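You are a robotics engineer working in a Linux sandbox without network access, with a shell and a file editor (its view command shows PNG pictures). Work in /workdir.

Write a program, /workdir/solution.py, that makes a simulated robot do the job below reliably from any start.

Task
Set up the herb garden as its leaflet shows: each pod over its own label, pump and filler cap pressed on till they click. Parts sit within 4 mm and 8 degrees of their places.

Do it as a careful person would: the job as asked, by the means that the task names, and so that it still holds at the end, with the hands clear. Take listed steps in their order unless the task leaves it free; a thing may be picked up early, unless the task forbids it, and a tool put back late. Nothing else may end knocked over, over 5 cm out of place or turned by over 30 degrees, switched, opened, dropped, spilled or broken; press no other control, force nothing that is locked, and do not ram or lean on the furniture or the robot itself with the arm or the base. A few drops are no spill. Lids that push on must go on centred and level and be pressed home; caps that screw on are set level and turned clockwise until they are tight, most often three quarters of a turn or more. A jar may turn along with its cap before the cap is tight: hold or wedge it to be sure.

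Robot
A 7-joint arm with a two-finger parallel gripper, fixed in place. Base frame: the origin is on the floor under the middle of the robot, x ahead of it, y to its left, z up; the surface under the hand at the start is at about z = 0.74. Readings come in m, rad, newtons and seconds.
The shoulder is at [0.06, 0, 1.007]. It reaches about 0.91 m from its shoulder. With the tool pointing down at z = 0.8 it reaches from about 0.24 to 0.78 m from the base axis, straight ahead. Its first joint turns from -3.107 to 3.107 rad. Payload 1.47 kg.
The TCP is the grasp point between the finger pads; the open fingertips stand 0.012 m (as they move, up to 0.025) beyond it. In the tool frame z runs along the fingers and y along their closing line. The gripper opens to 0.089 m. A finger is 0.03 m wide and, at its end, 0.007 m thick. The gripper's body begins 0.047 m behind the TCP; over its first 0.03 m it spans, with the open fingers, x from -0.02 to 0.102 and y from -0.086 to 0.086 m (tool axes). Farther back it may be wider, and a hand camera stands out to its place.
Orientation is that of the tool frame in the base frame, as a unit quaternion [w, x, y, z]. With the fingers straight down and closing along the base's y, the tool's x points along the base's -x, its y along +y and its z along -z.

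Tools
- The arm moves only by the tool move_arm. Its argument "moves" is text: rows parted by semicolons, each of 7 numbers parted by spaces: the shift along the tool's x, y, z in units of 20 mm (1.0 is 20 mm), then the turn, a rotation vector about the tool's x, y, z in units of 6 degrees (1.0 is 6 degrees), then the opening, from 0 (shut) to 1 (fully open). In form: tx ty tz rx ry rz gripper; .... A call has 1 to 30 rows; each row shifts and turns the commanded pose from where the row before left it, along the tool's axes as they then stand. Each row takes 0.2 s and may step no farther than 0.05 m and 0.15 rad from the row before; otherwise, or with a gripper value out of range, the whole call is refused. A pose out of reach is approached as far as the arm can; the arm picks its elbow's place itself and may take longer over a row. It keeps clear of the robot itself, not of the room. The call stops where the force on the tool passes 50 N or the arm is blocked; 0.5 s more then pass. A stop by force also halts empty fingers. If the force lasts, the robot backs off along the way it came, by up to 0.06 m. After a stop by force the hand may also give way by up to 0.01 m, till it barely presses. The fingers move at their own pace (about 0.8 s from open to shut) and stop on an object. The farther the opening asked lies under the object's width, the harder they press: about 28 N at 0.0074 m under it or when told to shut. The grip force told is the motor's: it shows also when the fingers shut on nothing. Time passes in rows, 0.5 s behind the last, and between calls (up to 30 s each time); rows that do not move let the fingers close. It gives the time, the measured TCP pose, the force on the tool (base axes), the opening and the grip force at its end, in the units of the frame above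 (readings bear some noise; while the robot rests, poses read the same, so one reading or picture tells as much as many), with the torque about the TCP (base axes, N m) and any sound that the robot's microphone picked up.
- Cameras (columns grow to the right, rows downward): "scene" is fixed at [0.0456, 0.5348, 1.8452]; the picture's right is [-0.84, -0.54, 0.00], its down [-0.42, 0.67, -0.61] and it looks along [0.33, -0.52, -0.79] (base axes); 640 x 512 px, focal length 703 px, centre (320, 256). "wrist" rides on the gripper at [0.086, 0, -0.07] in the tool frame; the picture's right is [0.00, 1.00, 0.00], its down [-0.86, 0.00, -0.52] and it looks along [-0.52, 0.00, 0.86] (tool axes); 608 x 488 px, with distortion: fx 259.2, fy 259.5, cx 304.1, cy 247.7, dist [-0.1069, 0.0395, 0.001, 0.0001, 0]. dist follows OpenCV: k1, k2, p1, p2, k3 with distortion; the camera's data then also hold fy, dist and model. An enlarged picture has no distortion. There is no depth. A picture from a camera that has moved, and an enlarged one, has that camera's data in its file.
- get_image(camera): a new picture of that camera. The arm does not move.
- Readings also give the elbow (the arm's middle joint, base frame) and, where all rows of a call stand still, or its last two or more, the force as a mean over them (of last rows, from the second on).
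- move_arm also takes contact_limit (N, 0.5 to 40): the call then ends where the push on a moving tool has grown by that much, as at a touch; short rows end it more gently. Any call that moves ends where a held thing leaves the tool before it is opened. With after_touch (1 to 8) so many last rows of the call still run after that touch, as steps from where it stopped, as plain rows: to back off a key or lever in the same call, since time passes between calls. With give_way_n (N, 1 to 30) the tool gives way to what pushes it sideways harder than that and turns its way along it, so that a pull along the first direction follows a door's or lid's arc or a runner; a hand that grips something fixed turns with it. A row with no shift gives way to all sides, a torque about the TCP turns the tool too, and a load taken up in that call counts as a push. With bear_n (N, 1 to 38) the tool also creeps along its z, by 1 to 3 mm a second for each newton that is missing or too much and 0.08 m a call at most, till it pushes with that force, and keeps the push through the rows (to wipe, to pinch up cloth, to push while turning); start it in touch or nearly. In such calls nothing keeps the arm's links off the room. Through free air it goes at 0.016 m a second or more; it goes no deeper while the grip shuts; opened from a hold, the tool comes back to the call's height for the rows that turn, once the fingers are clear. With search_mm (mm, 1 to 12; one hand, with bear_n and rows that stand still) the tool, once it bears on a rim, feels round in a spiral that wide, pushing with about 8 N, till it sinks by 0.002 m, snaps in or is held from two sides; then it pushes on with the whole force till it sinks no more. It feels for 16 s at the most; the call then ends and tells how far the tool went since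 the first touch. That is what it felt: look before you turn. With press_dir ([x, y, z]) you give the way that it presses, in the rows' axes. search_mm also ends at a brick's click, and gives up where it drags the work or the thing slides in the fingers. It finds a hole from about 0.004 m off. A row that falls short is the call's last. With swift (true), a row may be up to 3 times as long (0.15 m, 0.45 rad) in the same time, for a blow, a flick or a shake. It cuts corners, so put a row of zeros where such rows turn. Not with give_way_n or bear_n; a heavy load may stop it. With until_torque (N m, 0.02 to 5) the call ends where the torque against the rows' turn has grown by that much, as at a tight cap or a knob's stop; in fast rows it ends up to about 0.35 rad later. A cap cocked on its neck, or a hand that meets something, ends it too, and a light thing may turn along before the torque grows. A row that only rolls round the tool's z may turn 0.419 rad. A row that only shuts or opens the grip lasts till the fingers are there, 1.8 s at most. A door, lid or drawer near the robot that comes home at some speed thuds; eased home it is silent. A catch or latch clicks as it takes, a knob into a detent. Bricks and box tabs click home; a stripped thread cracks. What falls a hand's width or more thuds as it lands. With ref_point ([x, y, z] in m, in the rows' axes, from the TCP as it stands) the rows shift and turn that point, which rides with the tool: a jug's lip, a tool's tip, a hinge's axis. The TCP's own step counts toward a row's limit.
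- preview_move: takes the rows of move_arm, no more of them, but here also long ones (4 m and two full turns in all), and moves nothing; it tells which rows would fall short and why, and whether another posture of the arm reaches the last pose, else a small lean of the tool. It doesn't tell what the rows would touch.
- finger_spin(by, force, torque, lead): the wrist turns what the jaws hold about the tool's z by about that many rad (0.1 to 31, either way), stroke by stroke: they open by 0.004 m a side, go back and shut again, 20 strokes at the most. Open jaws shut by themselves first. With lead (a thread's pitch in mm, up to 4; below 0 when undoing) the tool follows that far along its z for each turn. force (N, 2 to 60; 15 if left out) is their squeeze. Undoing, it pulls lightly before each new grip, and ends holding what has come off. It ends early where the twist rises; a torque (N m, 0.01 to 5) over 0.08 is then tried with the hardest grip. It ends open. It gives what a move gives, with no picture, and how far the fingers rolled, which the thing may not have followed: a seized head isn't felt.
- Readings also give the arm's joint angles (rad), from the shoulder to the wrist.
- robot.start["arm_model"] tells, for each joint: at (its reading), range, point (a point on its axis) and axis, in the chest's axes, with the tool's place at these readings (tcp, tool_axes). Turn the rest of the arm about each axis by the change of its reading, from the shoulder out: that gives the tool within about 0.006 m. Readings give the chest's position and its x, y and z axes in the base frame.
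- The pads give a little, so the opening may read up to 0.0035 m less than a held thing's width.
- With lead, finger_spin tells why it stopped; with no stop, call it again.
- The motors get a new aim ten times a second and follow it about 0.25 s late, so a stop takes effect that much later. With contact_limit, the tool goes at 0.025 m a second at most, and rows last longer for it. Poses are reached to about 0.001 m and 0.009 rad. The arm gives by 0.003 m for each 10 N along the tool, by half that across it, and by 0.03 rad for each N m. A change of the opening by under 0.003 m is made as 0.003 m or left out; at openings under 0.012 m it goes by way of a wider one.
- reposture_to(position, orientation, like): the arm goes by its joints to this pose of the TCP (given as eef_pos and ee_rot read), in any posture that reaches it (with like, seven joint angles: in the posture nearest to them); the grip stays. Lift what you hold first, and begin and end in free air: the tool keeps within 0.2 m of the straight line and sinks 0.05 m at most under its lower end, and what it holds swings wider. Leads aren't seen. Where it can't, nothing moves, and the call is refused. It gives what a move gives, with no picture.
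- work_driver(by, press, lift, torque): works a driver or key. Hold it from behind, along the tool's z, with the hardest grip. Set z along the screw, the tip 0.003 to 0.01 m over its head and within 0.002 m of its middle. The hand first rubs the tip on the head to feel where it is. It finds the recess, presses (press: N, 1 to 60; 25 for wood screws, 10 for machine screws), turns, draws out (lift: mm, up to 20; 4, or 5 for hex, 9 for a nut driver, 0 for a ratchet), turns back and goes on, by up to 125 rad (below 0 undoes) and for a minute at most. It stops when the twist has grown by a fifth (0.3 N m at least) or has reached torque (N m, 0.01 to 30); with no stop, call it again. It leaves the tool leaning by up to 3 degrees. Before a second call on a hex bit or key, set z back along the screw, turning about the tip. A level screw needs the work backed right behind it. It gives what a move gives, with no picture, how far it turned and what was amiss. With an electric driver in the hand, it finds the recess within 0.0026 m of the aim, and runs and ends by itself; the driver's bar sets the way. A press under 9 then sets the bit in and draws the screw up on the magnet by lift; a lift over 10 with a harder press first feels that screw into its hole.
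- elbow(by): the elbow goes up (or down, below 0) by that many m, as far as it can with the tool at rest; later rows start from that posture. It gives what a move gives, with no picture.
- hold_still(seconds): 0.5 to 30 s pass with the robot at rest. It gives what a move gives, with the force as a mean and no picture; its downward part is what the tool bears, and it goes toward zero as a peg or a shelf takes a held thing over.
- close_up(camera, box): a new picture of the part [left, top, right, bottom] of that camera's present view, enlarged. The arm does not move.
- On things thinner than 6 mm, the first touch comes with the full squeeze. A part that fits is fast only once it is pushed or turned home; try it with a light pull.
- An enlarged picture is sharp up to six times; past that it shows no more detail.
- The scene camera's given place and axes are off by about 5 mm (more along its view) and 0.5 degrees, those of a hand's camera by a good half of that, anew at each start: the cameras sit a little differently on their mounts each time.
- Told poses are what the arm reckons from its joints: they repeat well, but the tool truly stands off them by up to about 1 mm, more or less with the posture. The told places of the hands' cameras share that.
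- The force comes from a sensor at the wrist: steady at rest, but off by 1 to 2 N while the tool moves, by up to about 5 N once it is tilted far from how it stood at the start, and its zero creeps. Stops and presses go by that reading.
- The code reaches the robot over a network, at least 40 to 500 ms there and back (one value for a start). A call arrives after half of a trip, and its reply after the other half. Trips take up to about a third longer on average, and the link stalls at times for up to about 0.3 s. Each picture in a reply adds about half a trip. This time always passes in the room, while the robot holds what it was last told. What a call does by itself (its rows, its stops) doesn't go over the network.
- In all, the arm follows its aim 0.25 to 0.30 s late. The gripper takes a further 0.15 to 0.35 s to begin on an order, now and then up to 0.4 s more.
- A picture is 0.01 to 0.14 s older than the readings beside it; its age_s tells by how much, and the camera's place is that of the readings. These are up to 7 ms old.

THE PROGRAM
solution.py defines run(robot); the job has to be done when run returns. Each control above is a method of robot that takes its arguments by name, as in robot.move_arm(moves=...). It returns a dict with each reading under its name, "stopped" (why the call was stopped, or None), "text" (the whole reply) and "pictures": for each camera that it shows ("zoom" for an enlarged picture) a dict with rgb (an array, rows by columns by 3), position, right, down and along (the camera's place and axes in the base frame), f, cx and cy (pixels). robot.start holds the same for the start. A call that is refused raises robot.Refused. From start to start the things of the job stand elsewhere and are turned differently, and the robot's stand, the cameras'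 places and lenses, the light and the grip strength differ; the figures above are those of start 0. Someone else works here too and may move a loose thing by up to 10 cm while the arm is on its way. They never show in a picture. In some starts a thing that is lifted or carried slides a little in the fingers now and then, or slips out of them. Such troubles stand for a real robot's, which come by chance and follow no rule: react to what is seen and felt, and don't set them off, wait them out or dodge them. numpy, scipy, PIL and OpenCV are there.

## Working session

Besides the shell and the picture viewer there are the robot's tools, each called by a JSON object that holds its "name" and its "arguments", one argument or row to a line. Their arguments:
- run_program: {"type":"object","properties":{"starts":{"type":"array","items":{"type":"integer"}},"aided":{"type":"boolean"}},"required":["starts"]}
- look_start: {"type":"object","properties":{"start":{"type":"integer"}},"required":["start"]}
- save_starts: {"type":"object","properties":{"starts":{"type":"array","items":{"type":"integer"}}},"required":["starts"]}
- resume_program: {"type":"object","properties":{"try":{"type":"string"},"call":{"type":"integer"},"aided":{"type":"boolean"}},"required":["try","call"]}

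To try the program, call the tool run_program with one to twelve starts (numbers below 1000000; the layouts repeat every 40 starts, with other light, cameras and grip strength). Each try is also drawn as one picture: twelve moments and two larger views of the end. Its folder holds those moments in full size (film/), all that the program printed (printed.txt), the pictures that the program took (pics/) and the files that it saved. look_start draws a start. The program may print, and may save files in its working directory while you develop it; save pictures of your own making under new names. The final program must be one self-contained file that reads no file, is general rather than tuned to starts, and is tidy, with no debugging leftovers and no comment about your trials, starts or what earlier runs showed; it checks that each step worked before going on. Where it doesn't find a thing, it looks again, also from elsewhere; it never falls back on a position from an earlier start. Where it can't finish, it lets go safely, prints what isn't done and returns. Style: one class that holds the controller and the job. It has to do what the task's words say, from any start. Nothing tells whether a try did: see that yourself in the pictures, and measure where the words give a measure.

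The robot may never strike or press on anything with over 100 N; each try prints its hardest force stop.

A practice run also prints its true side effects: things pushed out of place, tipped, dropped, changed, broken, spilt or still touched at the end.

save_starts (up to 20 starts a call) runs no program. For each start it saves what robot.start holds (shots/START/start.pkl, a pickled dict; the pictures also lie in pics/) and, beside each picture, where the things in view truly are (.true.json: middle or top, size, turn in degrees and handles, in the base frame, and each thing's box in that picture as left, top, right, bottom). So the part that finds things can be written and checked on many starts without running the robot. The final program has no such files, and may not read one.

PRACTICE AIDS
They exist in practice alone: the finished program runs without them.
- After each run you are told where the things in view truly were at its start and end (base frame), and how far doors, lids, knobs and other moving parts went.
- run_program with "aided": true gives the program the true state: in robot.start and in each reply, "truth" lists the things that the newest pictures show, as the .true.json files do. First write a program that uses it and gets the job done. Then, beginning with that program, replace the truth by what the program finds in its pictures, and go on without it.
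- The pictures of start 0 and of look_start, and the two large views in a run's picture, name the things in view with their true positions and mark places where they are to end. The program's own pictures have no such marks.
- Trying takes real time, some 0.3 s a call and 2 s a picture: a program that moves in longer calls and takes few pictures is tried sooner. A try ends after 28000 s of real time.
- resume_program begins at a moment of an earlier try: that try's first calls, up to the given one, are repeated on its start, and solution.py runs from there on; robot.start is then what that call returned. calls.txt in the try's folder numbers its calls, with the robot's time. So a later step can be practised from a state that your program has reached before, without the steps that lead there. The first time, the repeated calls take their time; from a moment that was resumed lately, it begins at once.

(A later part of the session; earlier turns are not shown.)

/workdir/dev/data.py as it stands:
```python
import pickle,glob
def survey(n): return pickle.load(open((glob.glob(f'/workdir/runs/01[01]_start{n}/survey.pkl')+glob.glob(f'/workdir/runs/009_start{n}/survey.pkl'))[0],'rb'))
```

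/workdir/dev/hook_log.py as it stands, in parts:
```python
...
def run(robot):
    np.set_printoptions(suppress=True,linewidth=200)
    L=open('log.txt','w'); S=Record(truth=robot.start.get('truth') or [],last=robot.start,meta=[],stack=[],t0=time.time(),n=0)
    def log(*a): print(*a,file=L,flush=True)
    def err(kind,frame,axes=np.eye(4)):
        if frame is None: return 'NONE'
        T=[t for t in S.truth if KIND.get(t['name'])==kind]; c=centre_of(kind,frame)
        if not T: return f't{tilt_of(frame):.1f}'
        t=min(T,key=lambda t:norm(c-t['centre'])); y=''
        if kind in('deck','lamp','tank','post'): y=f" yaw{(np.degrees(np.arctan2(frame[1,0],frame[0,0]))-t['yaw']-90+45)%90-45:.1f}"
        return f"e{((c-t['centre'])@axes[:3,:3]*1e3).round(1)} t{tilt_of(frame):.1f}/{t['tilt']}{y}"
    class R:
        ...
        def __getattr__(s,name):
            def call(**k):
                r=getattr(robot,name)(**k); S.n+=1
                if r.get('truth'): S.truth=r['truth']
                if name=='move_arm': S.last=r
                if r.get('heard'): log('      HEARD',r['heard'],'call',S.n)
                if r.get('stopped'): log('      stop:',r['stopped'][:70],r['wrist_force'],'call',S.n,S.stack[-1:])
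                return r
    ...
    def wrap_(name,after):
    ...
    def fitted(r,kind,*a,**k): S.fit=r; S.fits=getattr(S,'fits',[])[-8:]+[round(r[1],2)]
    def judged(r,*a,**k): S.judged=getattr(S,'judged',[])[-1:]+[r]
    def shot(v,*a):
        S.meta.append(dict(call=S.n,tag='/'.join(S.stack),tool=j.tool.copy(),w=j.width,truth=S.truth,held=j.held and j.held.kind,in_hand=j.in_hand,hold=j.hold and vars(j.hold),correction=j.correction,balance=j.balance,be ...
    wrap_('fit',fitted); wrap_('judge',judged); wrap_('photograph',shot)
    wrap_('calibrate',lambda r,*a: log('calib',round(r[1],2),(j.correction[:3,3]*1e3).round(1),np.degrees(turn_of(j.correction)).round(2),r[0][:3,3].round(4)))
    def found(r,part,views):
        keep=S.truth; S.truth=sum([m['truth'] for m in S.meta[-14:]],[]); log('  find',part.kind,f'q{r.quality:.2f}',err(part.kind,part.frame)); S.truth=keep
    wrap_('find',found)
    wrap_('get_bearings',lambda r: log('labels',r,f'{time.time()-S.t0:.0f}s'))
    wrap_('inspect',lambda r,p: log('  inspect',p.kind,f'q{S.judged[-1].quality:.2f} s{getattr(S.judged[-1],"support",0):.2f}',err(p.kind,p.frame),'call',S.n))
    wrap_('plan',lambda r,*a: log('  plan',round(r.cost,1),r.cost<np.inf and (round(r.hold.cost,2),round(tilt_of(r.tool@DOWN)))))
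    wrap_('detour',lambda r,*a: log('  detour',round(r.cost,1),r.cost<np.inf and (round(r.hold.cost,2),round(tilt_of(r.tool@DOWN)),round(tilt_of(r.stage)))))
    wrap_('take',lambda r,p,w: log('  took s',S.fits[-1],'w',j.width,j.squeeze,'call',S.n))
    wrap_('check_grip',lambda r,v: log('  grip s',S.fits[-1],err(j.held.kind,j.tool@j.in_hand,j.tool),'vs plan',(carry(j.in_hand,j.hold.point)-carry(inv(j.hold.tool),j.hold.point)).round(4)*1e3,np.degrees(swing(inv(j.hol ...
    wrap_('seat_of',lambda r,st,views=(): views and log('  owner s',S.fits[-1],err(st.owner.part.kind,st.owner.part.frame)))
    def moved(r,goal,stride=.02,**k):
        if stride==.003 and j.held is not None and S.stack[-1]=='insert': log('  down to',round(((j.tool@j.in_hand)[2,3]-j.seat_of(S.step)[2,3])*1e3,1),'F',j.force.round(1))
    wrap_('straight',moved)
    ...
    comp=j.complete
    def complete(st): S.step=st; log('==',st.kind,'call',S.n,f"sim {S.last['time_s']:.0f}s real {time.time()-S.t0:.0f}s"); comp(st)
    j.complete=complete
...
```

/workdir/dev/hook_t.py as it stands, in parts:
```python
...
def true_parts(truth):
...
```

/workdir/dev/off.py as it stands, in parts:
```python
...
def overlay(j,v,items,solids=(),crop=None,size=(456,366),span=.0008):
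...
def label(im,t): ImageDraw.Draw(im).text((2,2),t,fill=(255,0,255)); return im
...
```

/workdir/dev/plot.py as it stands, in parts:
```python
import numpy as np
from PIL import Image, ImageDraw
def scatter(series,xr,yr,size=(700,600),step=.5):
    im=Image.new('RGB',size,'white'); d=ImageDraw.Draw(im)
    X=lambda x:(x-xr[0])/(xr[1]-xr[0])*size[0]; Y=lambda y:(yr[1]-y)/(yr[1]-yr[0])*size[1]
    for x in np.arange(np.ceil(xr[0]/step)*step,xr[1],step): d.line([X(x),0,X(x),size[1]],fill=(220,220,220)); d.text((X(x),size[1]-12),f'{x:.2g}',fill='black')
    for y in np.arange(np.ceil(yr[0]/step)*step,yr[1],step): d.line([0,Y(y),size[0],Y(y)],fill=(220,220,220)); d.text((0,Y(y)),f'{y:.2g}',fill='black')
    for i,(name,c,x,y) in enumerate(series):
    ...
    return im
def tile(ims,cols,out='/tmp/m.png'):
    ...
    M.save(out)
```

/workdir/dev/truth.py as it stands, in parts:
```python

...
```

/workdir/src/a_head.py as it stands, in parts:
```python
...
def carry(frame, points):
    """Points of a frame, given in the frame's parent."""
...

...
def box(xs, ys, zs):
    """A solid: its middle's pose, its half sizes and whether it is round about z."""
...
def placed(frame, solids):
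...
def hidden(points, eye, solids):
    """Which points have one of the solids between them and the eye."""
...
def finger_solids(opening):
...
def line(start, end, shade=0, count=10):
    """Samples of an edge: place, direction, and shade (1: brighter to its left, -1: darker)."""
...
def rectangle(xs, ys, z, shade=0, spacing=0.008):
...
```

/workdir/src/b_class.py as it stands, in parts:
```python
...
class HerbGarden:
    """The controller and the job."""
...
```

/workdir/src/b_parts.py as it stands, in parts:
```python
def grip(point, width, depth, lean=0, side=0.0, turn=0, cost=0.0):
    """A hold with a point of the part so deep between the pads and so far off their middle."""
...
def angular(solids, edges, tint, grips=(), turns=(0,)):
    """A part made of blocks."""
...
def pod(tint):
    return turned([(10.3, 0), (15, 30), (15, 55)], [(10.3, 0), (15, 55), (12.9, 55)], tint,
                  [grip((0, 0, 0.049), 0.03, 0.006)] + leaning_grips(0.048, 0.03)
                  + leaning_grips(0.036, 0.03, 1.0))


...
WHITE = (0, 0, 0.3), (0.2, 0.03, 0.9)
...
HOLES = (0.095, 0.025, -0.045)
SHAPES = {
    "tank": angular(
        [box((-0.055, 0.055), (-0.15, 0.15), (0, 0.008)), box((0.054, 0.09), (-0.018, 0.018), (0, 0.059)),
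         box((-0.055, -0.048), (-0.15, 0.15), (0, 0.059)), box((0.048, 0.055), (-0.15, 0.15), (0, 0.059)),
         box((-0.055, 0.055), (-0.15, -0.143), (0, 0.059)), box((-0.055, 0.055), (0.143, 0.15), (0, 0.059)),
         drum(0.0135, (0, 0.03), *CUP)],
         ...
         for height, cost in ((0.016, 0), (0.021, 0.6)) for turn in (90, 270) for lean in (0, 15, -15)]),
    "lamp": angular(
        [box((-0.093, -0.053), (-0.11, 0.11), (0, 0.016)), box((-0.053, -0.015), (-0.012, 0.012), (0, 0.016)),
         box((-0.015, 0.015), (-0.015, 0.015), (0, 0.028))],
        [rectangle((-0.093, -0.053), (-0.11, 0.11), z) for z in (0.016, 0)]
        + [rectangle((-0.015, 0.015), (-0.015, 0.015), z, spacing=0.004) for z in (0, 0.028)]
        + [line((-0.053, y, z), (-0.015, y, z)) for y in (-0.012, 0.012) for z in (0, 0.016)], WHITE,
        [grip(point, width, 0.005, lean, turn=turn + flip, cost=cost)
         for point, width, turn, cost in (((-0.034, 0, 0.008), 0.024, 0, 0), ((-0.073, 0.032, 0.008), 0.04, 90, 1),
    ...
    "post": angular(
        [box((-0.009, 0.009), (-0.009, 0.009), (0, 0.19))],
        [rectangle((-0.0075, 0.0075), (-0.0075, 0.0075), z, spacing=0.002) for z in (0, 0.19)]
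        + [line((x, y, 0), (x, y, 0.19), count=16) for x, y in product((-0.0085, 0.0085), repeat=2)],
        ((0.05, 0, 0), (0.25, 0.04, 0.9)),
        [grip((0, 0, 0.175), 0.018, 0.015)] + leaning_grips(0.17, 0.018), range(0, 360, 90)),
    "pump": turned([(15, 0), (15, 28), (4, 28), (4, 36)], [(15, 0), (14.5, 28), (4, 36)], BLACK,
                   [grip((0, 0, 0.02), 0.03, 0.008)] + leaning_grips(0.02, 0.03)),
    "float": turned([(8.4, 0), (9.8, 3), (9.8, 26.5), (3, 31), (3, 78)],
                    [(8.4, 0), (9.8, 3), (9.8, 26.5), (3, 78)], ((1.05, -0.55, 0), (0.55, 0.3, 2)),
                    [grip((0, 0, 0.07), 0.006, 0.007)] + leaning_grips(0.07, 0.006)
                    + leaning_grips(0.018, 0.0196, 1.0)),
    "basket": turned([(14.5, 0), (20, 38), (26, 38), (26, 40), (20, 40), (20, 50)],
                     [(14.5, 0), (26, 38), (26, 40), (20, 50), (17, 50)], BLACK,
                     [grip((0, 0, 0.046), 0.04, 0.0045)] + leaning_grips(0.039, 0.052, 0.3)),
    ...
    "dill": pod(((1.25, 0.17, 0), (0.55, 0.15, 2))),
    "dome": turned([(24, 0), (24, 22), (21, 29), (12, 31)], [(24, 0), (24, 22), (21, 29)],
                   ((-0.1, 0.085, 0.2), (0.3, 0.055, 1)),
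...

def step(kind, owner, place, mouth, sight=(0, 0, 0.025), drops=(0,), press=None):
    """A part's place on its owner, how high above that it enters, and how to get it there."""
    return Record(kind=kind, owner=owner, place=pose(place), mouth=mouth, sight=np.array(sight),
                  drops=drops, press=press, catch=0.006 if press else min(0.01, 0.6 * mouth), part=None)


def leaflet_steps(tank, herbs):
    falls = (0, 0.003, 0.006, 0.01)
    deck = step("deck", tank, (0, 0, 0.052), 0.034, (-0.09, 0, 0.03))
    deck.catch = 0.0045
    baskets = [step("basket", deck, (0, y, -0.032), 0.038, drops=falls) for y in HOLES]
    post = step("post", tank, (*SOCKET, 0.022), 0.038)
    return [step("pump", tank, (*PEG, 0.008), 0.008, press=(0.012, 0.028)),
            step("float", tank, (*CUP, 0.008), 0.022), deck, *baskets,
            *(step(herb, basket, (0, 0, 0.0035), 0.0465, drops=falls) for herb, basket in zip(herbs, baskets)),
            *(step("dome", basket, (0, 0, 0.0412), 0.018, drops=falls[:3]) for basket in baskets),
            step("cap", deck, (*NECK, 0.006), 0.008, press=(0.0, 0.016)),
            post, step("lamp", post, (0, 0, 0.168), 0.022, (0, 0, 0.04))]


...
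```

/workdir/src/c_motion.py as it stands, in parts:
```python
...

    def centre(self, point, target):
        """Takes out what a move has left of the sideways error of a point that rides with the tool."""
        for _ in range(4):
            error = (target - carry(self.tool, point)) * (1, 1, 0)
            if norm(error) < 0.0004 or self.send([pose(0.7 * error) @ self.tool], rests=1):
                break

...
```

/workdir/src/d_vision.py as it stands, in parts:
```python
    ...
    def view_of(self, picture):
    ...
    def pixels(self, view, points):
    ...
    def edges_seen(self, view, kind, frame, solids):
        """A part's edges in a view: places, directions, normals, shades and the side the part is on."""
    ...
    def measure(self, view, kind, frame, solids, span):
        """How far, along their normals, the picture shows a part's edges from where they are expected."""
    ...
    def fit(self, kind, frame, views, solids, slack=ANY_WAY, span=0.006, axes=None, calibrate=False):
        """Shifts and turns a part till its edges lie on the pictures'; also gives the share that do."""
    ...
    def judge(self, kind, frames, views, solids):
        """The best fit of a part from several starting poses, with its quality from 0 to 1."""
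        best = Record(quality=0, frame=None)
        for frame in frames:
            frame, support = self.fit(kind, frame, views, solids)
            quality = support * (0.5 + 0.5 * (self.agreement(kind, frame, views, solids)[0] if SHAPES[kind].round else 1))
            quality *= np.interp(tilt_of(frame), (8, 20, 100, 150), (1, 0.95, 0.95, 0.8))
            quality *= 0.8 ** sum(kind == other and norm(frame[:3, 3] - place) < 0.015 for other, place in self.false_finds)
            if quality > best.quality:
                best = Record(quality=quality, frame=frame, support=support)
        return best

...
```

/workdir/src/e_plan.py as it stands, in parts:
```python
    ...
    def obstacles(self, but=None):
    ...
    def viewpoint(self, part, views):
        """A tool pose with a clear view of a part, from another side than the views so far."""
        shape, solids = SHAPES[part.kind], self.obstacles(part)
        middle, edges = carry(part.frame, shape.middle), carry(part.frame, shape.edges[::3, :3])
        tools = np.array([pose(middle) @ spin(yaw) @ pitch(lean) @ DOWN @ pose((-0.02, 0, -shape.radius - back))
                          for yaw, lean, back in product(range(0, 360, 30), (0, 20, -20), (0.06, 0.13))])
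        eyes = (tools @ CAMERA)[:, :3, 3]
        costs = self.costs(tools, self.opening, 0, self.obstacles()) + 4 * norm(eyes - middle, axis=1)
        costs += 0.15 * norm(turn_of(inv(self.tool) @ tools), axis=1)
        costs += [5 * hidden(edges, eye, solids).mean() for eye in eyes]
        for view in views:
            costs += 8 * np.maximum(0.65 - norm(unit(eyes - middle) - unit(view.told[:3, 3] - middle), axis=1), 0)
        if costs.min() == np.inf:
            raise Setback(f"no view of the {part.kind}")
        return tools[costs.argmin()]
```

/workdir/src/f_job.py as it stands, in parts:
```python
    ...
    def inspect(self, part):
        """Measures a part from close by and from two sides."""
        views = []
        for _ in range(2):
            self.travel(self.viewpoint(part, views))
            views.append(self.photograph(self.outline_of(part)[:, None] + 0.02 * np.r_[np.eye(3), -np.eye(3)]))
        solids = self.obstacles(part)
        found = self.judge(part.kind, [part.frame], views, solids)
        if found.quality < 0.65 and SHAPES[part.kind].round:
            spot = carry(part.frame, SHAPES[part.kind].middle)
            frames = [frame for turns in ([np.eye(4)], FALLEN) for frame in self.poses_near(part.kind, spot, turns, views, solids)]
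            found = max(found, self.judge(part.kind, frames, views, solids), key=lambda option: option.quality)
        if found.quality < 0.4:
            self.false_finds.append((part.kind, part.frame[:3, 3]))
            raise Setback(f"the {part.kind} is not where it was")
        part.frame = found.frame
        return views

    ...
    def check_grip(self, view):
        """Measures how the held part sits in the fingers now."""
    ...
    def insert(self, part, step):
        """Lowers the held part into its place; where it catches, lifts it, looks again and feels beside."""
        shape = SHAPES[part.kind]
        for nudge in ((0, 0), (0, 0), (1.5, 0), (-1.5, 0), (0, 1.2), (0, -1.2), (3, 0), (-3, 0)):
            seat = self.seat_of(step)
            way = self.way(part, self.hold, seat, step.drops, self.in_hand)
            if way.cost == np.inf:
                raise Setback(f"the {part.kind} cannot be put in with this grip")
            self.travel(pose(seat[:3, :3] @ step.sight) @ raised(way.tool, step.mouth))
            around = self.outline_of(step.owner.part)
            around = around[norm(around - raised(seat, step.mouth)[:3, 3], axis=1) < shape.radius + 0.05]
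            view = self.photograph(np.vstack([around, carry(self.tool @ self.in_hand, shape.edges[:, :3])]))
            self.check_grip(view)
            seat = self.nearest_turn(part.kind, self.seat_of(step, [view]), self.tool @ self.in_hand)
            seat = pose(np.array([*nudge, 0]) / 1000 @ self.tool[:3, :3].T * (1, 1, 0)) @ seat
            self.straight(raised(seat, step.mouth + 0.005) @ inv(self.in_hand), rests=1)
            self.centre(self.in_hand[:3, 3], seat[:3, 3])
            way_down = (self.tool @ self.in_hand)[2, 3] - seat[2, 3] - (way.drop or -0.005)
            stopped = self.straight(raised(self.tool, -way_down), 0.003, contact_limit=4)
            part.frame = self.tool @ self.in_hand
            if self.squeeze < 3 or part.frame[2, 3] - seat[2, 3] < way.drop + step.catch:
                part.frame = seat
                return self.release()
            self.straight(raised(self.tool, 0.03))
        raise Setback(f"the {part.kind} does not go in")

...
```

View /workdir/runs/016_start15/film.png

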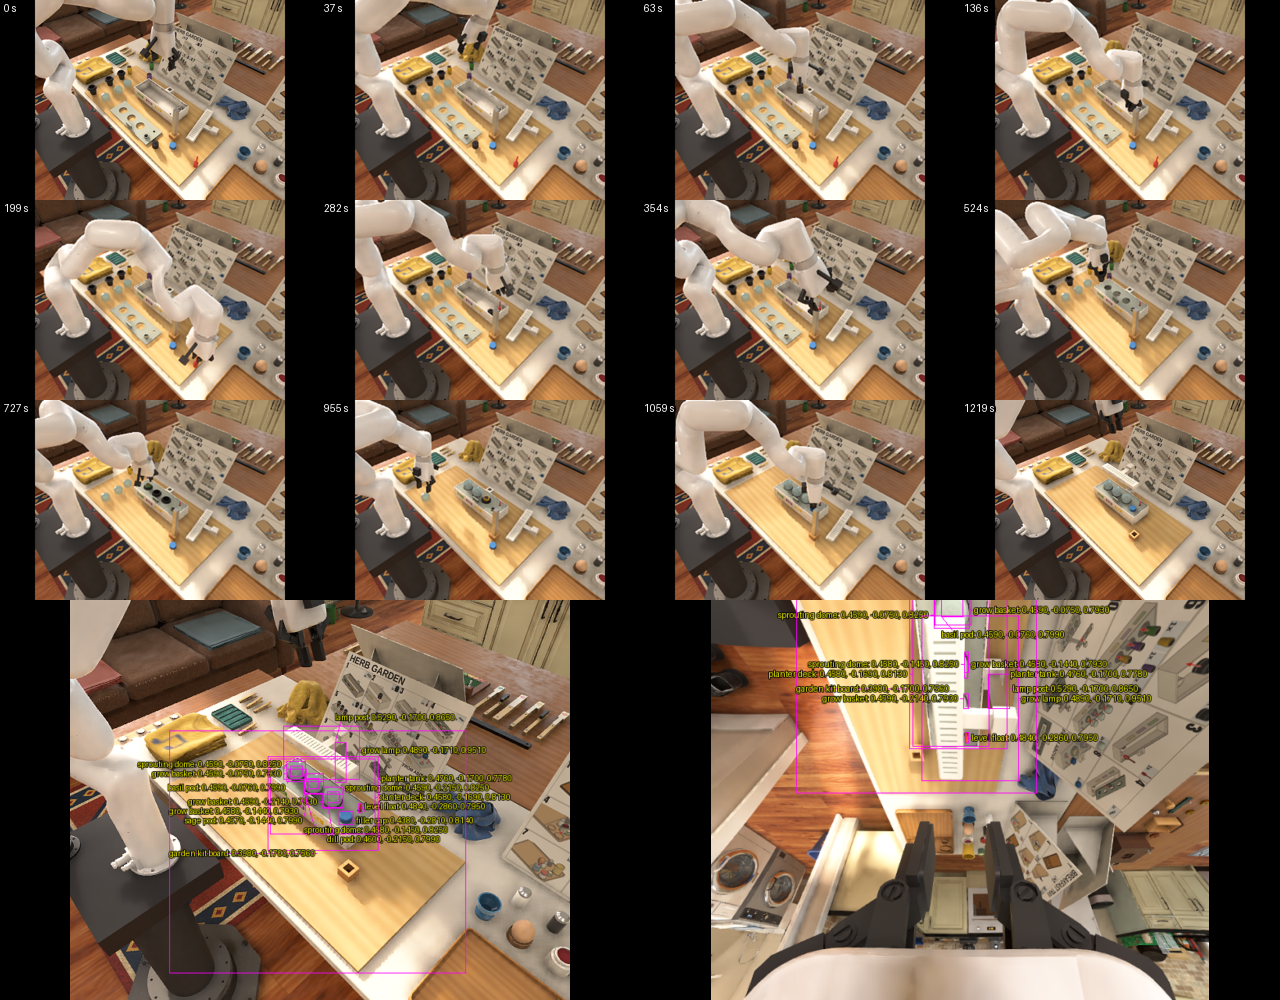

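```bash
cd /workdir
cat >> dev/off.py <<'E'
import json,pickle,glob
def load(run,pick=lambda m:True):
    run=glob.glob(f'/workdir/runs/{run}*')[0]; D=pickle.load(open(run+'/meta.pkl','rb')); j=HerbGarden(Record(start=D['start'])); V=[]
    files=sorted(glob.glob(run+'/pics/*_zoom.png'),key=lambda f:int(f.split('/')[-1].split('_')[0])); assert len(files)==len(D['meta']),(len(files),len(D['meta']))
    last=D['meta'][-1]; j.correction,j.balance,j.bench=last['correction'],last['balance'],last['bench']
    for f,m in zip(files,D['meta']):
        if not pick(m): continue
        p=json.load(open(f[:-3]+'json')); p['rgb']=np.array(Image.open(f).convert('RGB')); j.tool=m['tool']; j.width=m['w']
        v=j.view_of(p); v.m=m; v.raw=p['rgb']; v.name=f"{m['call']} {m['tag'].split('/')[-1]}"; V.append(v)
    return j,V
def restore(j,v):
    m=v.m; j.parts=[Record(**p) for p in m['parts']]; j.tank=j.parts[0]; j.tool=m['tool']; j.width=m['w']; j.in_hand=m['in_hand']; j.hold=m['hold'] and Record(**m['hold'])
    j.held=min([p for p in j.parts if p.kind==m['held'] and not p.seated and p.frame is not None],key=lambda p:0) if m['held'] else None
E
cat runs/016_start15/pics/036_zoom.json | head -c 400; cat > /tmp/t10.py <<'E'
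exec(open('/workdir/dev/off.py').read())
j,V=load('016'); print([v.name for v in V])
def zoom(v,P,size=(500,400),pad=12):
    q=j.pixels(v,P); c=(q.min(0)+q.max(0))/2; h=max(np.ptp(q,axis=0)*[size[1]/size[0],1])/2+pad; w=h*size[0]/size[1]
    return label(Image.fromarray(v.raw).transform(size,Image.EXTENT,(c[0]-w,c[1]-h,c[0]+w,c[1]+h),Image.BICUBIC),v.name)
ims=[]
for call,kind in eval(sys.argv[1]):
    v=[v for v in V if v.m['call']==call][0]
    p=[p for p in true_parts(v.m['truth']) if p.kind==kind][0]
    F,s=j.fit(kind,p.frame,[v],[],(.003,.003,1e-5,1e-4,1e-4,.01),.002)
    ims.append(label(overlay(j,v,[(kind,F)],crop=1.1,size=(500,400)),v.name))
tile(ims,3)
E
python3 /tmp/t10.py "[(69,'float'),(67,'float'),(36,'pump'),(315,'dome'),(412,'post'),(459,'lamp')]"
```

```text
{"position": [0.5172, -0.1129, 0.9577], "right": [0.7066, -0.7076, 0.0019], "down": [-0.6063, -0.604, 0.5174], "along": [-0.365, -0.3667, -0.8558], "f": 320.3, "cx": 329.4, "cy": 300.3, "age_s": 0.108}['2 get_bearings', '4 sweep', '6 sweep', '8 sweep', '10 sweep', '12 sweep', '15 sweep', '17 sweep', '19 sweep', '21 sweep', '23 sweep', '25 get_bearings', '27 get_bearings', '29 get_bearings', '31 get_bearings', '33 inspect', '36 inspect', '38 take', '43 insert', '53 inspect', '55 inspect', '67 inspect', '69 inspect', '71 take', '77 insert', '87 inspect', '90 inspect', '92 take', '97 insert', '103 inspect', '106 inspect', '108 take', '113 insert', '123 inspect', '125 inspect', '128 take', '136 sweep', '138 sweep', '140 sweep', '142 sweep', '144 sweep', '147 sweep', '149 sweep', '151 sweep', '153 sweep', '155 sweep', '157 inspect', '160 inspect', '162 inspect', '165 inspect', '167 take', '172 insert', '178 inspect', '180 inspect', '182 inspect', '184 inspect', '187 take', '193 insert', '199 inspect', '201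 inspect', '203 inspect', '205 inspect', '208 take', '214 insert', '222 inspect', '224 inspect', '226 inspect', '228 inspect', '230 take', '235 insert', '245 inspect', '247 inspect', '249 inspect', '251 inspect', '253 take', '259 insert', '269 inspect', '272 inspect', '274 inspect', '276 inspect', '278 take', '283 insert', '290 inspect', '292 inspect', '294 inspect', '296 inspect', '298 take', '303 insert', '309 inspect', '311 inspect', '313 inspect', '315 inspect', '317 take', '322 insert', '332 inspect', '334 inspect', '336 inspect', '338 inspect', '340 take', '345 insert', '355 inspect', '357 inspect', '359 inspect', '361 inspect', '363 take', '368 insert', '375 inspect', '377 inspect', '379 inspect', '382 inspect', '384 take', '390 insert', '396 inspect', '398 inspect', '410 inspect', '412 inspect', '415 take', '421 insert', '427 insert', '436 insert', '445 insert', '453 inspect', '455 inspect', '457 inspect', '459 inspect', '462 take', '467 insert', '473 inspect', '475 inspect']
```

View /tmp/m.png

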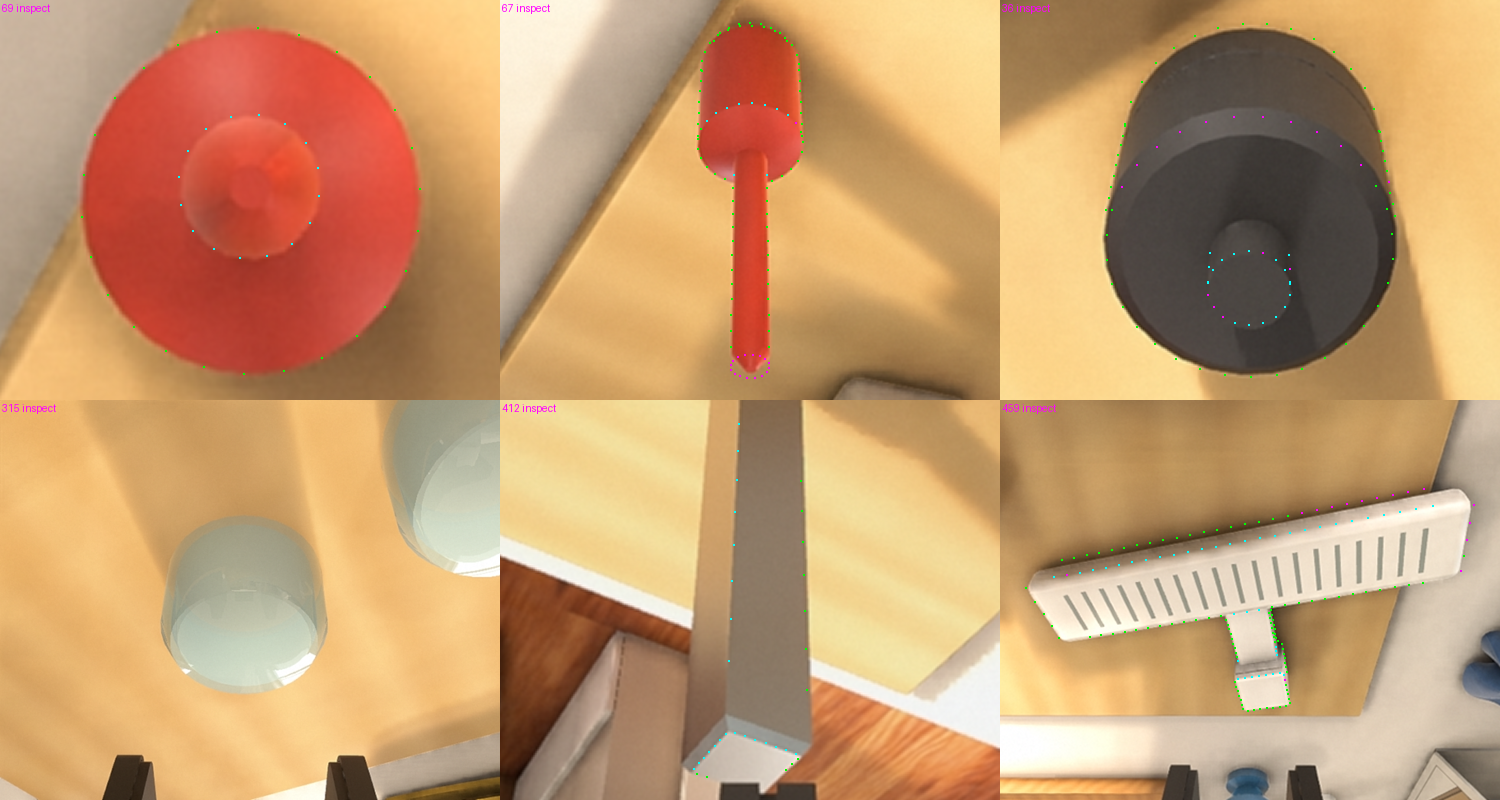

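```bash
cd /workdir; python3 - <<'E'
p='/workdir/src/b_parts.py'; s=open(p).read()
s=s.replace('''[(15, 0), (15, 28), (4, 28), (4, 36)], [(15, 0), (14.5, 28), (4, 36)]''','''[(15, 0), (15, 26.5), (13.5, 28), (4, 28), (4, 36)], [(15, 0), (15, 26.5), (13.5, 28), (4, 36)]''')
s=s.replace('''(3, 31), (3, 78)],
                    [(8.4, 0), (9.8, 3), (9.8, 26.5), (3, 78)]''','''(3, 31), (3, 74), (0.8, 78)],
                    [(8.4, 0), (9.8, 3), (9.8, 26.5), (3, 74), (0.8, 78)]''')
s=s.replace('''        [box((-0.009, 0.009), (-0.009, 0.009), (0, 0.19))],
        [rectangle((-0.0075, 0.0075), (-0.0075, 0.0075), z, spacing=0.002) for z in (0, 0.19)]
        + [line((x, y, 0), (x, y, 0.19), count=16) for x, y in product((-0.0085, 0.0085), repeat=2)],''','''        [box((-0.009, 0.009), (-0.009, 0.009), (0.0015, 0.1885))],
        [rectangle((-half, half), (-half, half), z, spacing=0.0015)
         for half, z in ((0.009, 0.0015), (0.009, 0.1885), (0.0075, 0.19))]
        + [line((x, y, 0), (x, y, 0.19), count=16) for x, y in product((-0.009, 0.009), repeat=2)],''')
open(p,'w').write(s)
E
cat > dev/bundle.py <<'E'
exec(open('/workdir/dev/off.py').read())
# usage: bundle.py runs kinds : ring/line corrections from inspect+take views of upright parts with z and tilt at truth
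from collections import defaultdict
data=defaultdict(list)
for run in sys.argv[1].split(','):
    j,V=load(run,lambda m:m['tag'].endswith(('inspect','take')))
    k=0
    while k<len(V)-1:
        if not(V[k].name.endswith('inspect') and V[k+1].name.endswith('inspect')): k+=1; continue
        G=V[k:k+2]+[v for v in V[k+2:k+3] if v.name.endswith('take')]; k+=len(G)
        restore(j,G[0]); c=[v.told[:3,3]+v.told[:3,:3]@np.r_[(np.array(v.raw.shape[1::-1])/2-v.centre)/v.f,1]*d for v in G[:1] for d in np.arange(.1,.4,.005)]
        T=[p for p in true_parts(G[1].m['truth'])]
        if not T: continue
        p=min(T,key=lambda p:norm(np.array(c)-p.centre,axis=1).min())
        if p.tilt>0 or p.kind not in sys.argv[2].split(','): continue
        mine=min([q for q in j.parts if q.kind==p.kind and q.frame is not None],key=lambda q:norm(q.frame[:3,3]-p.frame[:3,3])); S=j.obstacles(mine)
        F,s=j.fit(p.kind,p.frame,G,S,(.003,.003,1e-5,1e-4,1e-4,.02),.002)
        M=np.vstack([j.measure(v,p.kind,F,S,.0012) for v in G]); E=np.vstack([j.edges_seen(v,p.kind,F,S)[1] for v in G])
        data[p.kind].append((carry(inv(F),M[:,:3]),M[:,3:6]@F[:3,:3],E@F[:3,:3],M[:,6]))
for kind,D in data.items():
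    rows=[];keys={}
    for n,(P,N,E,O) in enumerate(D):
        for p,nn,e,o in zip(P,N,E,O):
            r={('x',n):nn[0],('y',n):nn[1]}
            if SHAPES[kind].round:
                rad=np.hypot(*p[:2]); nr=nn[:2]@p[:2]/rad
                if abs(e[2])<.01: g=f'ring {rad*1e3:.1f},{p[2]*1e3:.1f}'; r[g,'r']=nr; r[g,'z']=nn[2]
                else: g=f'flank seg{np.searchsorted(SHAPES[kind].profile[:,1],p[2])}'; r[g,'r']=nr
            else:
                ax=abs(e).argmax(); 
                if abs(e).max()<.9999: g=f'circle z{p[2]*1e3:.0f}'; r[g,'z']=nn[2]
                else:
                    oth=[a for a in range(3) if a!=ax]; g=f"line{'xyz'[ax]} "+' '.join(f"{'xyz'[a]}{(abs(p[a]) if a==1 or kind=='post' else p[a])*1e3:.1f}" for a in oth)
                    for a in oth: r[g,'xyz'[a]]=nn[a]*(np.sign(p[a]) if a==1 or (kind=='post' and a==0) else 1)
            rows.append((r,o,g))
            for q in r: keys.setdefault(q,len(keys))
    A=np.zeros((len(rows),len(keys))); b=np.array([r[1] for r in rows])
    for i,(r,o,g) in enumerate(rows):
        for q,v in r.items(): A[i,keys[q]]=v
    x=np.zeros(len(keys))
    for it in range(10):
        w=1/(1+((b-A@x)/.0004)**2)**2; x=np.linalg.solve(A.T*w@A+.3*np.eye(len(keys)),A.T@(w*b))
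    print('==',kind,len(D)); G=np.array([r[2] for r in rows])
    for g in sorted(set(G)): print('  ',g,' '.join(f'd{q[1]}{x[i]*1e3:+.2f}' for q,i in keys.items() if q[0]==g),f'n{(G==g).sum()} in{(abs(b-A@x)[G==g]<.0005).mean():.2f}')
E
python3 dev/bundle.py 016 pump,float,basket,basil,sage,dill,dome,cap,post,lamp,deck
```

```text
== pump 2
   flank seg1 dr-0.04 n80 in0.93
   flank seg4 dr-0.00 n30 in0.93
   ring 13.5,28.0 dr-0.27 dz+0.85 n160 in0.68
   ring 15.0,-0.0 dr-0.08 dz+0.31 n25 in0.96
   ring 15.0,0.0 dr-0.02 dz+0.85 n59 in1.00
   ring 15.0,26.5 dr-0.03 dz-0.40 n170 in0.94
   ring 4.0,36.0 dr+0.02 dz+0.22 n90 in0.80
== float 5
   flank seg2 dr-0.02 n72 in0.90
   flank seg4 dr-0.03 n312 in1.00
   flank seg5 dr+0.26 n54 in0.93
   ring 0.8,78.0 dr+0.07 dz+0.27 n182 in0.80
   ring 3.0,74.0 dr+0.07 dz-0.04 n211 in0.68
   ring 8.4,0.0 dr+0.55 dz+0.29 n14 in1.00
   ring 9.8,26.5 dr-0.01 dz-0.35 n332 in0.97
   ring 9.8,3.0 dr+0.03 dz-0.66 n27 in1.00
== deck 2
   circle z14 dz+0.01 n100 in0.54
   circle z6 dz-0.34 n424 in0.84
   linex y103.0 z14.0 dy+0.42 dz-0.23 n5 in1.00
   linex y111.0 z6.0 dy-0.19 dz+0.14 n5 in1.00
   linex y121.0 z14.0 dy-0.22 dz-0.15 n5 in0.00
   linex y121.0 z6.0 dy-0.23 dz-0.06 n3 in0.33
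   linex y145.5 z6.0 dy+0.00 dz-0.08 n44 in0.93
   liney x-11.0 z14.0 dx-0.33 dz-0.14 n5 in1.00
   liney x-20.8 z6.0 dx-0.16 dz+0.08 n13 in0.92
   liney x-29.0 z14.0 dx+0.40 dz-0.45 n5 in1.00
   liney x-50.5 z6.0 dx+0.19 dz+0.16 n102 in1.00
   liney x20.8 z6.0 dx+0.21 dz+0.01 n14 in0.86
   liney x21.0 z6.0 dx-0.29 dz+0.06 n5 in1.00
   liney x31.0 z6.0 dx+0.26 dz+0.08 n5 in1.00
   liney x50.5 z6.0 dx-0.09 dz-0.05 n106 in1.00
== basket 7
   flank seg1 dr+0.69 n30 in1.00
   flank seg5 dr-0.07 n112 in0.55
   ring 14.5,-0.0 dr+0.47 dz-0.09 n22 in0.95
   ring 14.5,0.0 dr+0.30 dz-0.09 n58 in0.93
   ring 17.0,50.0 dr+0.05 dz+0.17 n555 in0.97
   ring 20.0,50.0 dr-0.07 dz+0.18 n630 in0.76
   ring 26.0,38.0 dr-0.01 dz+0.87 n433 in0.96
   ring 26.0,40.0 dr+0.07 dz+0.06 n678 in0.88
== basil 3
   flank seg1 dr+0.43 n54 in0.44
   flank seg2 dr-0.22 n60 in1.00
   ring 10.3,0.0 dr+1.13 dz+0.29 n31 in0.94
   ring 12.9,55.0 dr-0.07 dz+0.25 n155 in0.90
   ring 15.0,55.0 dr-0.21 dz+0.15 n170 in0.91
== sage 3
   flank seg1 dr+0.35 n54 in0.46
   flank seg2 dr-0.21 n60 in1.00
   ring 10.3,0.0 dr+1.23 dz+0.69 n36 in0.92
   ring 12.9,55.0 dr-0.06 dz+0.06 n155 in0.83
   ring 15.0,55.0 dr-0.19 dz+0.00 n170 in0.93
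== dill 2
   flank seg1 dr+0.38 n54 in0.44
   flank seg2 dr-0.25 n60 in0.95
   ring 10.3,0.0 dr+0.92 dz+0.41 n35 in0.63
   ring 12.9,55.0 dr-0.09 dz+0.25 n155 in0.88
   ring 15.0,55.0 dr-0.21 dz+0.19 n170 in0.93
== dome 3
   flank seg1 dr+0.21 n84 in0.95
   flank seg2 dr-0.11 n36 in0.97
   ring 21.0,29.0 dr-0.05 dz-0.91 n387 in0.81
   ring 24.0,-0.0 dr+0.10 dz+0.05 n40 in0.97
   ring 24.0,0.0 dr+0.20 dz+0.09 n94 in0.99
   ring 24.0,22.0 dr+0.23 dz-0.30 n334 in0.72
== cap 2
   flank seg1 dr+0.04 n50 in0.90
   ring 14.0,16.0 dr+0.04 dz+0.43 n165 in0.74
   ring 16.0,0.0 dr+0.04 dz+0.60 n89 in0.91
   ring 16.0,14.0 dr-0.00 dz+0.28 n180 in0.97
== post 2
   linex y7.5 z190.0 dy+0.12 dz+0.36 n95 in0.73
   linex y9.0 z188.5 dy+0.13 dz-0.37 n105 in0.90
   liney x7.5 z190.0 dx+0.09 dz+0.33 n93 in0.73
   liney x9.0 z188.5 dx+0.06 dz-0.38 n103 in0.89
   linez x9.0 y9.0 dx-0.03 dy+0.03 n176 in0.92
== lamp 1
   linex y110.0 z16.0 dy-0.64 dz-0.35 n30 in0.80
   linex y12.0 z0.0 dy-0.57 dz+0.00 n17 in1.00
   linex y12.0 z16.0 dy-0.07 dz-0.34 n58 in0.88
   linex y15.0 z0.0 dy-0.30 dz+0.13 n14 in1.00
   linex y15.0 z28.0 dy-0.11 dz-0.50 n42 in0.95
   liney x-15.0 z0.0 dx+0.04 dz-0.09 n2 in1.00
   liney x-15.0 z28.0 dx-0.16 dz-0.69 n21 in0.76
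   liney x-53.0 z0.0 dx+0.20 dz-0.59 n47 in0.62
   liney x-53.0 z16.0 dx+0.42 dz-1.18 n78 in0.81
   liney x-93.0 z0.0 dx-0.31 dz-0.16 n27 in0.22
   liney x-93.0 z16.0 dx+0.49 dz-0.58 n71 in0.99
   liney x15.0 z0.0 dx-0.50 dz+0.13 n7 in1.00
   liney x15.0 z28.0 dx-0.36 dz-0.74 n21 in1.00
```

```bash
cd /workdir; python3 - <<'E'
p='/workdir/src/b_parts.py'; s=open(p).read()
s=s.replace("[(15, 0), (15, 26.5), (13.5, 28), (4, 28), (4, 36)], [(15, 0), (15, 26.5), (13.5, 28), (4, 36)]","[(15, 0.4), (15, 26), (13, 28), (4, 28), (4, 36)], [(15, 0.4), (15, 26), (13, 28), (4, 36)]")
s=s.replace('''[(8.4, 0), (9.8, 3), (9.8, 26.5), (3, 31), (3, 74), (0.8, 78)],
                    [(8.4, 0), (9.8, 3), (9.8, 26.5), (3, 74), (0.8, 78)]''','''[(8.8, 0), (9.8, 2), (9.8, 26), (3, 31), (3, 74.5), (0.9, 78)],
                    [(8.8, 0), (9.8, 2), (9.8, 26), (3, 74.5), (0.9, 78)]''')
s=s.replace("[(14.5, 0), (20, 38), (26, 38), (26, 40), (20, 40), (20, 50)]","[(15, 0), (20, 38.5), (26, 38.5), (26, 40), (20, 40), (20, 50)]").replace("[(14.5, 0), (26, 38), (26, 40), (20, 50), (17, 50)]","[(15, 0), (26, 38.5), (26, 40), (20, 50), (17, 50)]")
s=s.replace("[(10.3, 0), (15, 30), (15, 55)], [(10.3, 0), (15, 55), (12.9, 55)]","[(11.5, 0), (14.8, 30), (14.8, 55)], [(11.5, 0), (14.8, 55), (12.8, 55)]")
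s=s.replace("[(24, 0), (24, 22), (21, 29), (12, 31)], [(24, 0), (24, 22), (21, 29)]","[(24.2, 0), (24.2, 21.5), (21, 28), (12, 31)], [(24.2, 0), (24.2, 21.5), (21, 28)]")
s=s.replace("((0.009, 0.0015), (0.009, 0.1885), (0.0075, 0.19))","((0.009, 0.002), (0.009, 0.188), (0.0075, 0.19))").replace("(0.0015, 0.1885))]","(0.002, 0.188))]")
open(p,'w').write(s)
E
cat > /tmp/t11.py <<'E'
exec(open('/workdir/dev/off.py').read())
calls=eval(sys.argv[2]); j,V=load(sys.argv[1],lambda m:m['call'] in calls); ims=[]
for v in V:
    restore(j,v); sz=(500,400)
    if j.held:
        j.check_grip(v); F=j.tool@j.in_hand; kind=j.held.kind
        ims.append(label(overlay(j,v,[(kind,F)],crop=1.1,size=sz),v.name))
        if kind=='post':
            q=j.pixels(v,F[None,:3,3])[0]; im=overlay(j,v,[(kind,F)],size=(608*4,486*4)); ims.append(im.crop((q[0]*4-250,q[1]*4-200,q[0]*4+250,q[1]*4+200)))
    else: ims.append(label(Image.fromarray(v.raw).resize(sz),v.name))
tile(ims,3)
E
python3 /tmp/t11.py 016 "[259,322,421,467,172]"
```

```text
(no output)
```

View /tmp/m.png

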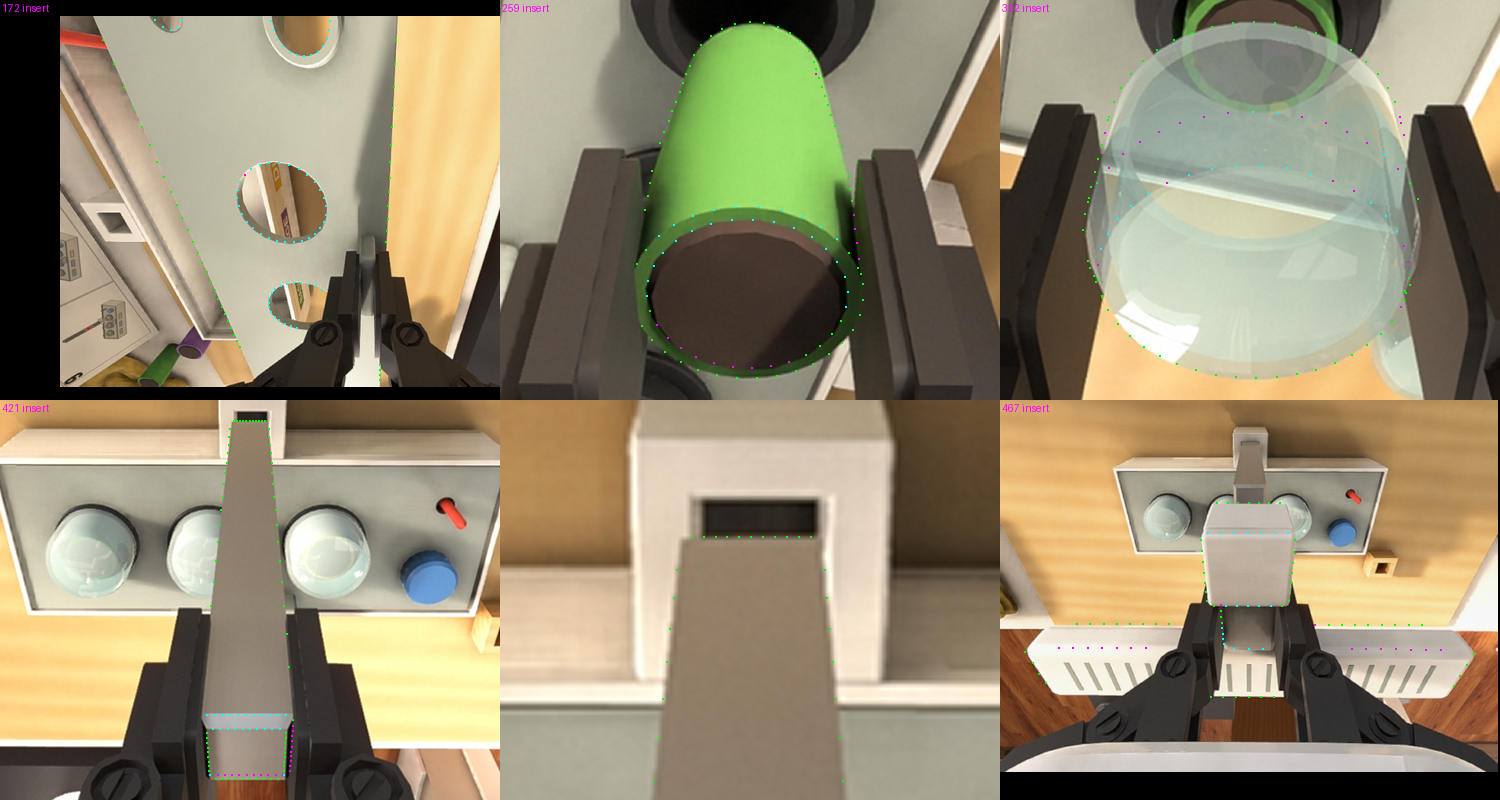

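```bash
cd /workdir; python3 - <<'E'
p='/workdir/src/b_parts.py'; s=open(p).read()
a=s.index('    "lamp": angular('); b=s.index('        [grip(point, width, 0.005')
s=s[:a]+'''    "lamp": angular(
        [box(*sides) for sides in LAMP_BLOCKS],
        [rectangle(xs, ys, z, spacing=min(0.008, ys[1] / 4)) for xs, ys, zs in LAMP_BLOCKS[::2] for z in zs]
        + [line((-0.053, y, z), (-0.015, y, z)) for y, z in product(*LAMP_BLOCKS[1][1:])], WHITE,
'''+s[b:]
s=s.replace('SHAPES = {','''LAMP_BLOCKS = (((-0.092, -0.0538), (-0.109, 0.109), (0.001, 0.015)),
               ((-0.054, -0.014), (-0.0116, 0.0116), (0.0004, 0.0156)),
               ((-0.0146, 0.0146), (-0.0146, 0.0146), (0.0004, 0.0275)))
SHAPES = {''')
s=s.replace("((0.009, 0.002), (0.009, 0.188)","((0.009, 0.001), (0.009, 0.188)").replace("(0.002, 0.188))]","(0.001, 0.188))]")
s=s.replace("drops=(0,), press=None):","drops=(0,), press=None, play=0.0004):").replace("drops=drops, press=press,","drops=drops, press=press, play=play,")
s=s.replace("0.038, drops=falls)","0.038, drops=falls, play=0.002)").replace("0.0465, drops=falls)","0.0465, drops=falls, play=0.002)")
open(p,'w').write(s)
p='/workdir/src/c_motion.py'; s=open(p).read()
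s=s.replace("def centre(self, point, target):","def centre(self, point, target, play):").replace("norm(error) < 0.0004 or","norm(error) < play or")
open(p,'w').write(s)
p='/workdir/src/f_job.py'; s=open(p).read()
s=s.replace("self.centre(self.in_hand[:3, 3], seat[:3, 3])","self.centre(self.in_hand[:3, 3], seat[:3, 3], step.play)")
s=s.replace("if found.quality < 0.65 and SHAPES","if found.support < 0.7 and SHAPES")
open(p,'w').write(s)
p='/workdir/src/d_vision.py'; s=open(p).read()
s=s.replace("best = Record(quality=0, frame=None)","best = Record(quality=0, support=0, frame=None)")
open(p,'w').write(s)
p='/workdir/src/e_plan.py'; s=open(p).read()
s=s.replace("costs += [5 * hidden(edges, eye, solids).mean() for eye in eyes]","""fingers = finger_solids(self.opening)
        costs += [5 * hidden(edges, eye, solids + placed(tool, fingers)).mean() for tool, eye in zip(tools, eyes)]""")
open(p,'w').write(s)
p='/workdir/dev/hook_log.py'; s=open(p).read()
s=s.replace("""real {time.time()-S.t0:.0f}s")""","""real {time.time()-S.t0:.0f}s cpu {time.process_time():.0f}s")""")
s=s.replace("S.judged=getattr(S,'judged',[])[-1:]+[r]","S.judged.append(r)").replace("t0=time.time(),n=0","t0=time.time(),n=0,judged=[]")
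s=s.replace("""f'q{S.judged[-1].quality:.2f} s{getattr(S.judged[-1],"support",0):.2f}'""","""[f'q{x.quality:.2f} s{x.support:.2f}' for x in S.judged]""")
s=s.replace("    def shot(v,*a):\n","    def shot(v,*a):\n        S.judged=[]\n")
s=s.replace("if r.get('stopped'): log(","if r.get('stopped') and 'as much as' not in r['stopped']: log(")
s=s.replace("    def moved(r","""    def scene(r,v):
        if j.held.kind=='post' and not hasattr(S,'sc'):
            S.sc=1; c=robot.start['pictures']['scene']; q=((j.tool@j.in_hand)[:3,3]-c['position'])@np.array([c['right'],c['down'],c['along']]).T; u=q[:2]/q[2]*c['f']+(c['cx'],c['cy'])
            try: j.robot.close_up(camera='scene',box=[int(x) for x in (u[0]-45,u[1]-36,u[0]+45,u[1]+36)]); shot(v); S.meta[-1]['tag']='scene'
            except Exception as e: log(e)
    wrap_('check_grip',scene)
    def moved(r""")
open(p,'w').write(s)
E
dev/build.sh log
```

```text
1220 solution.py
```

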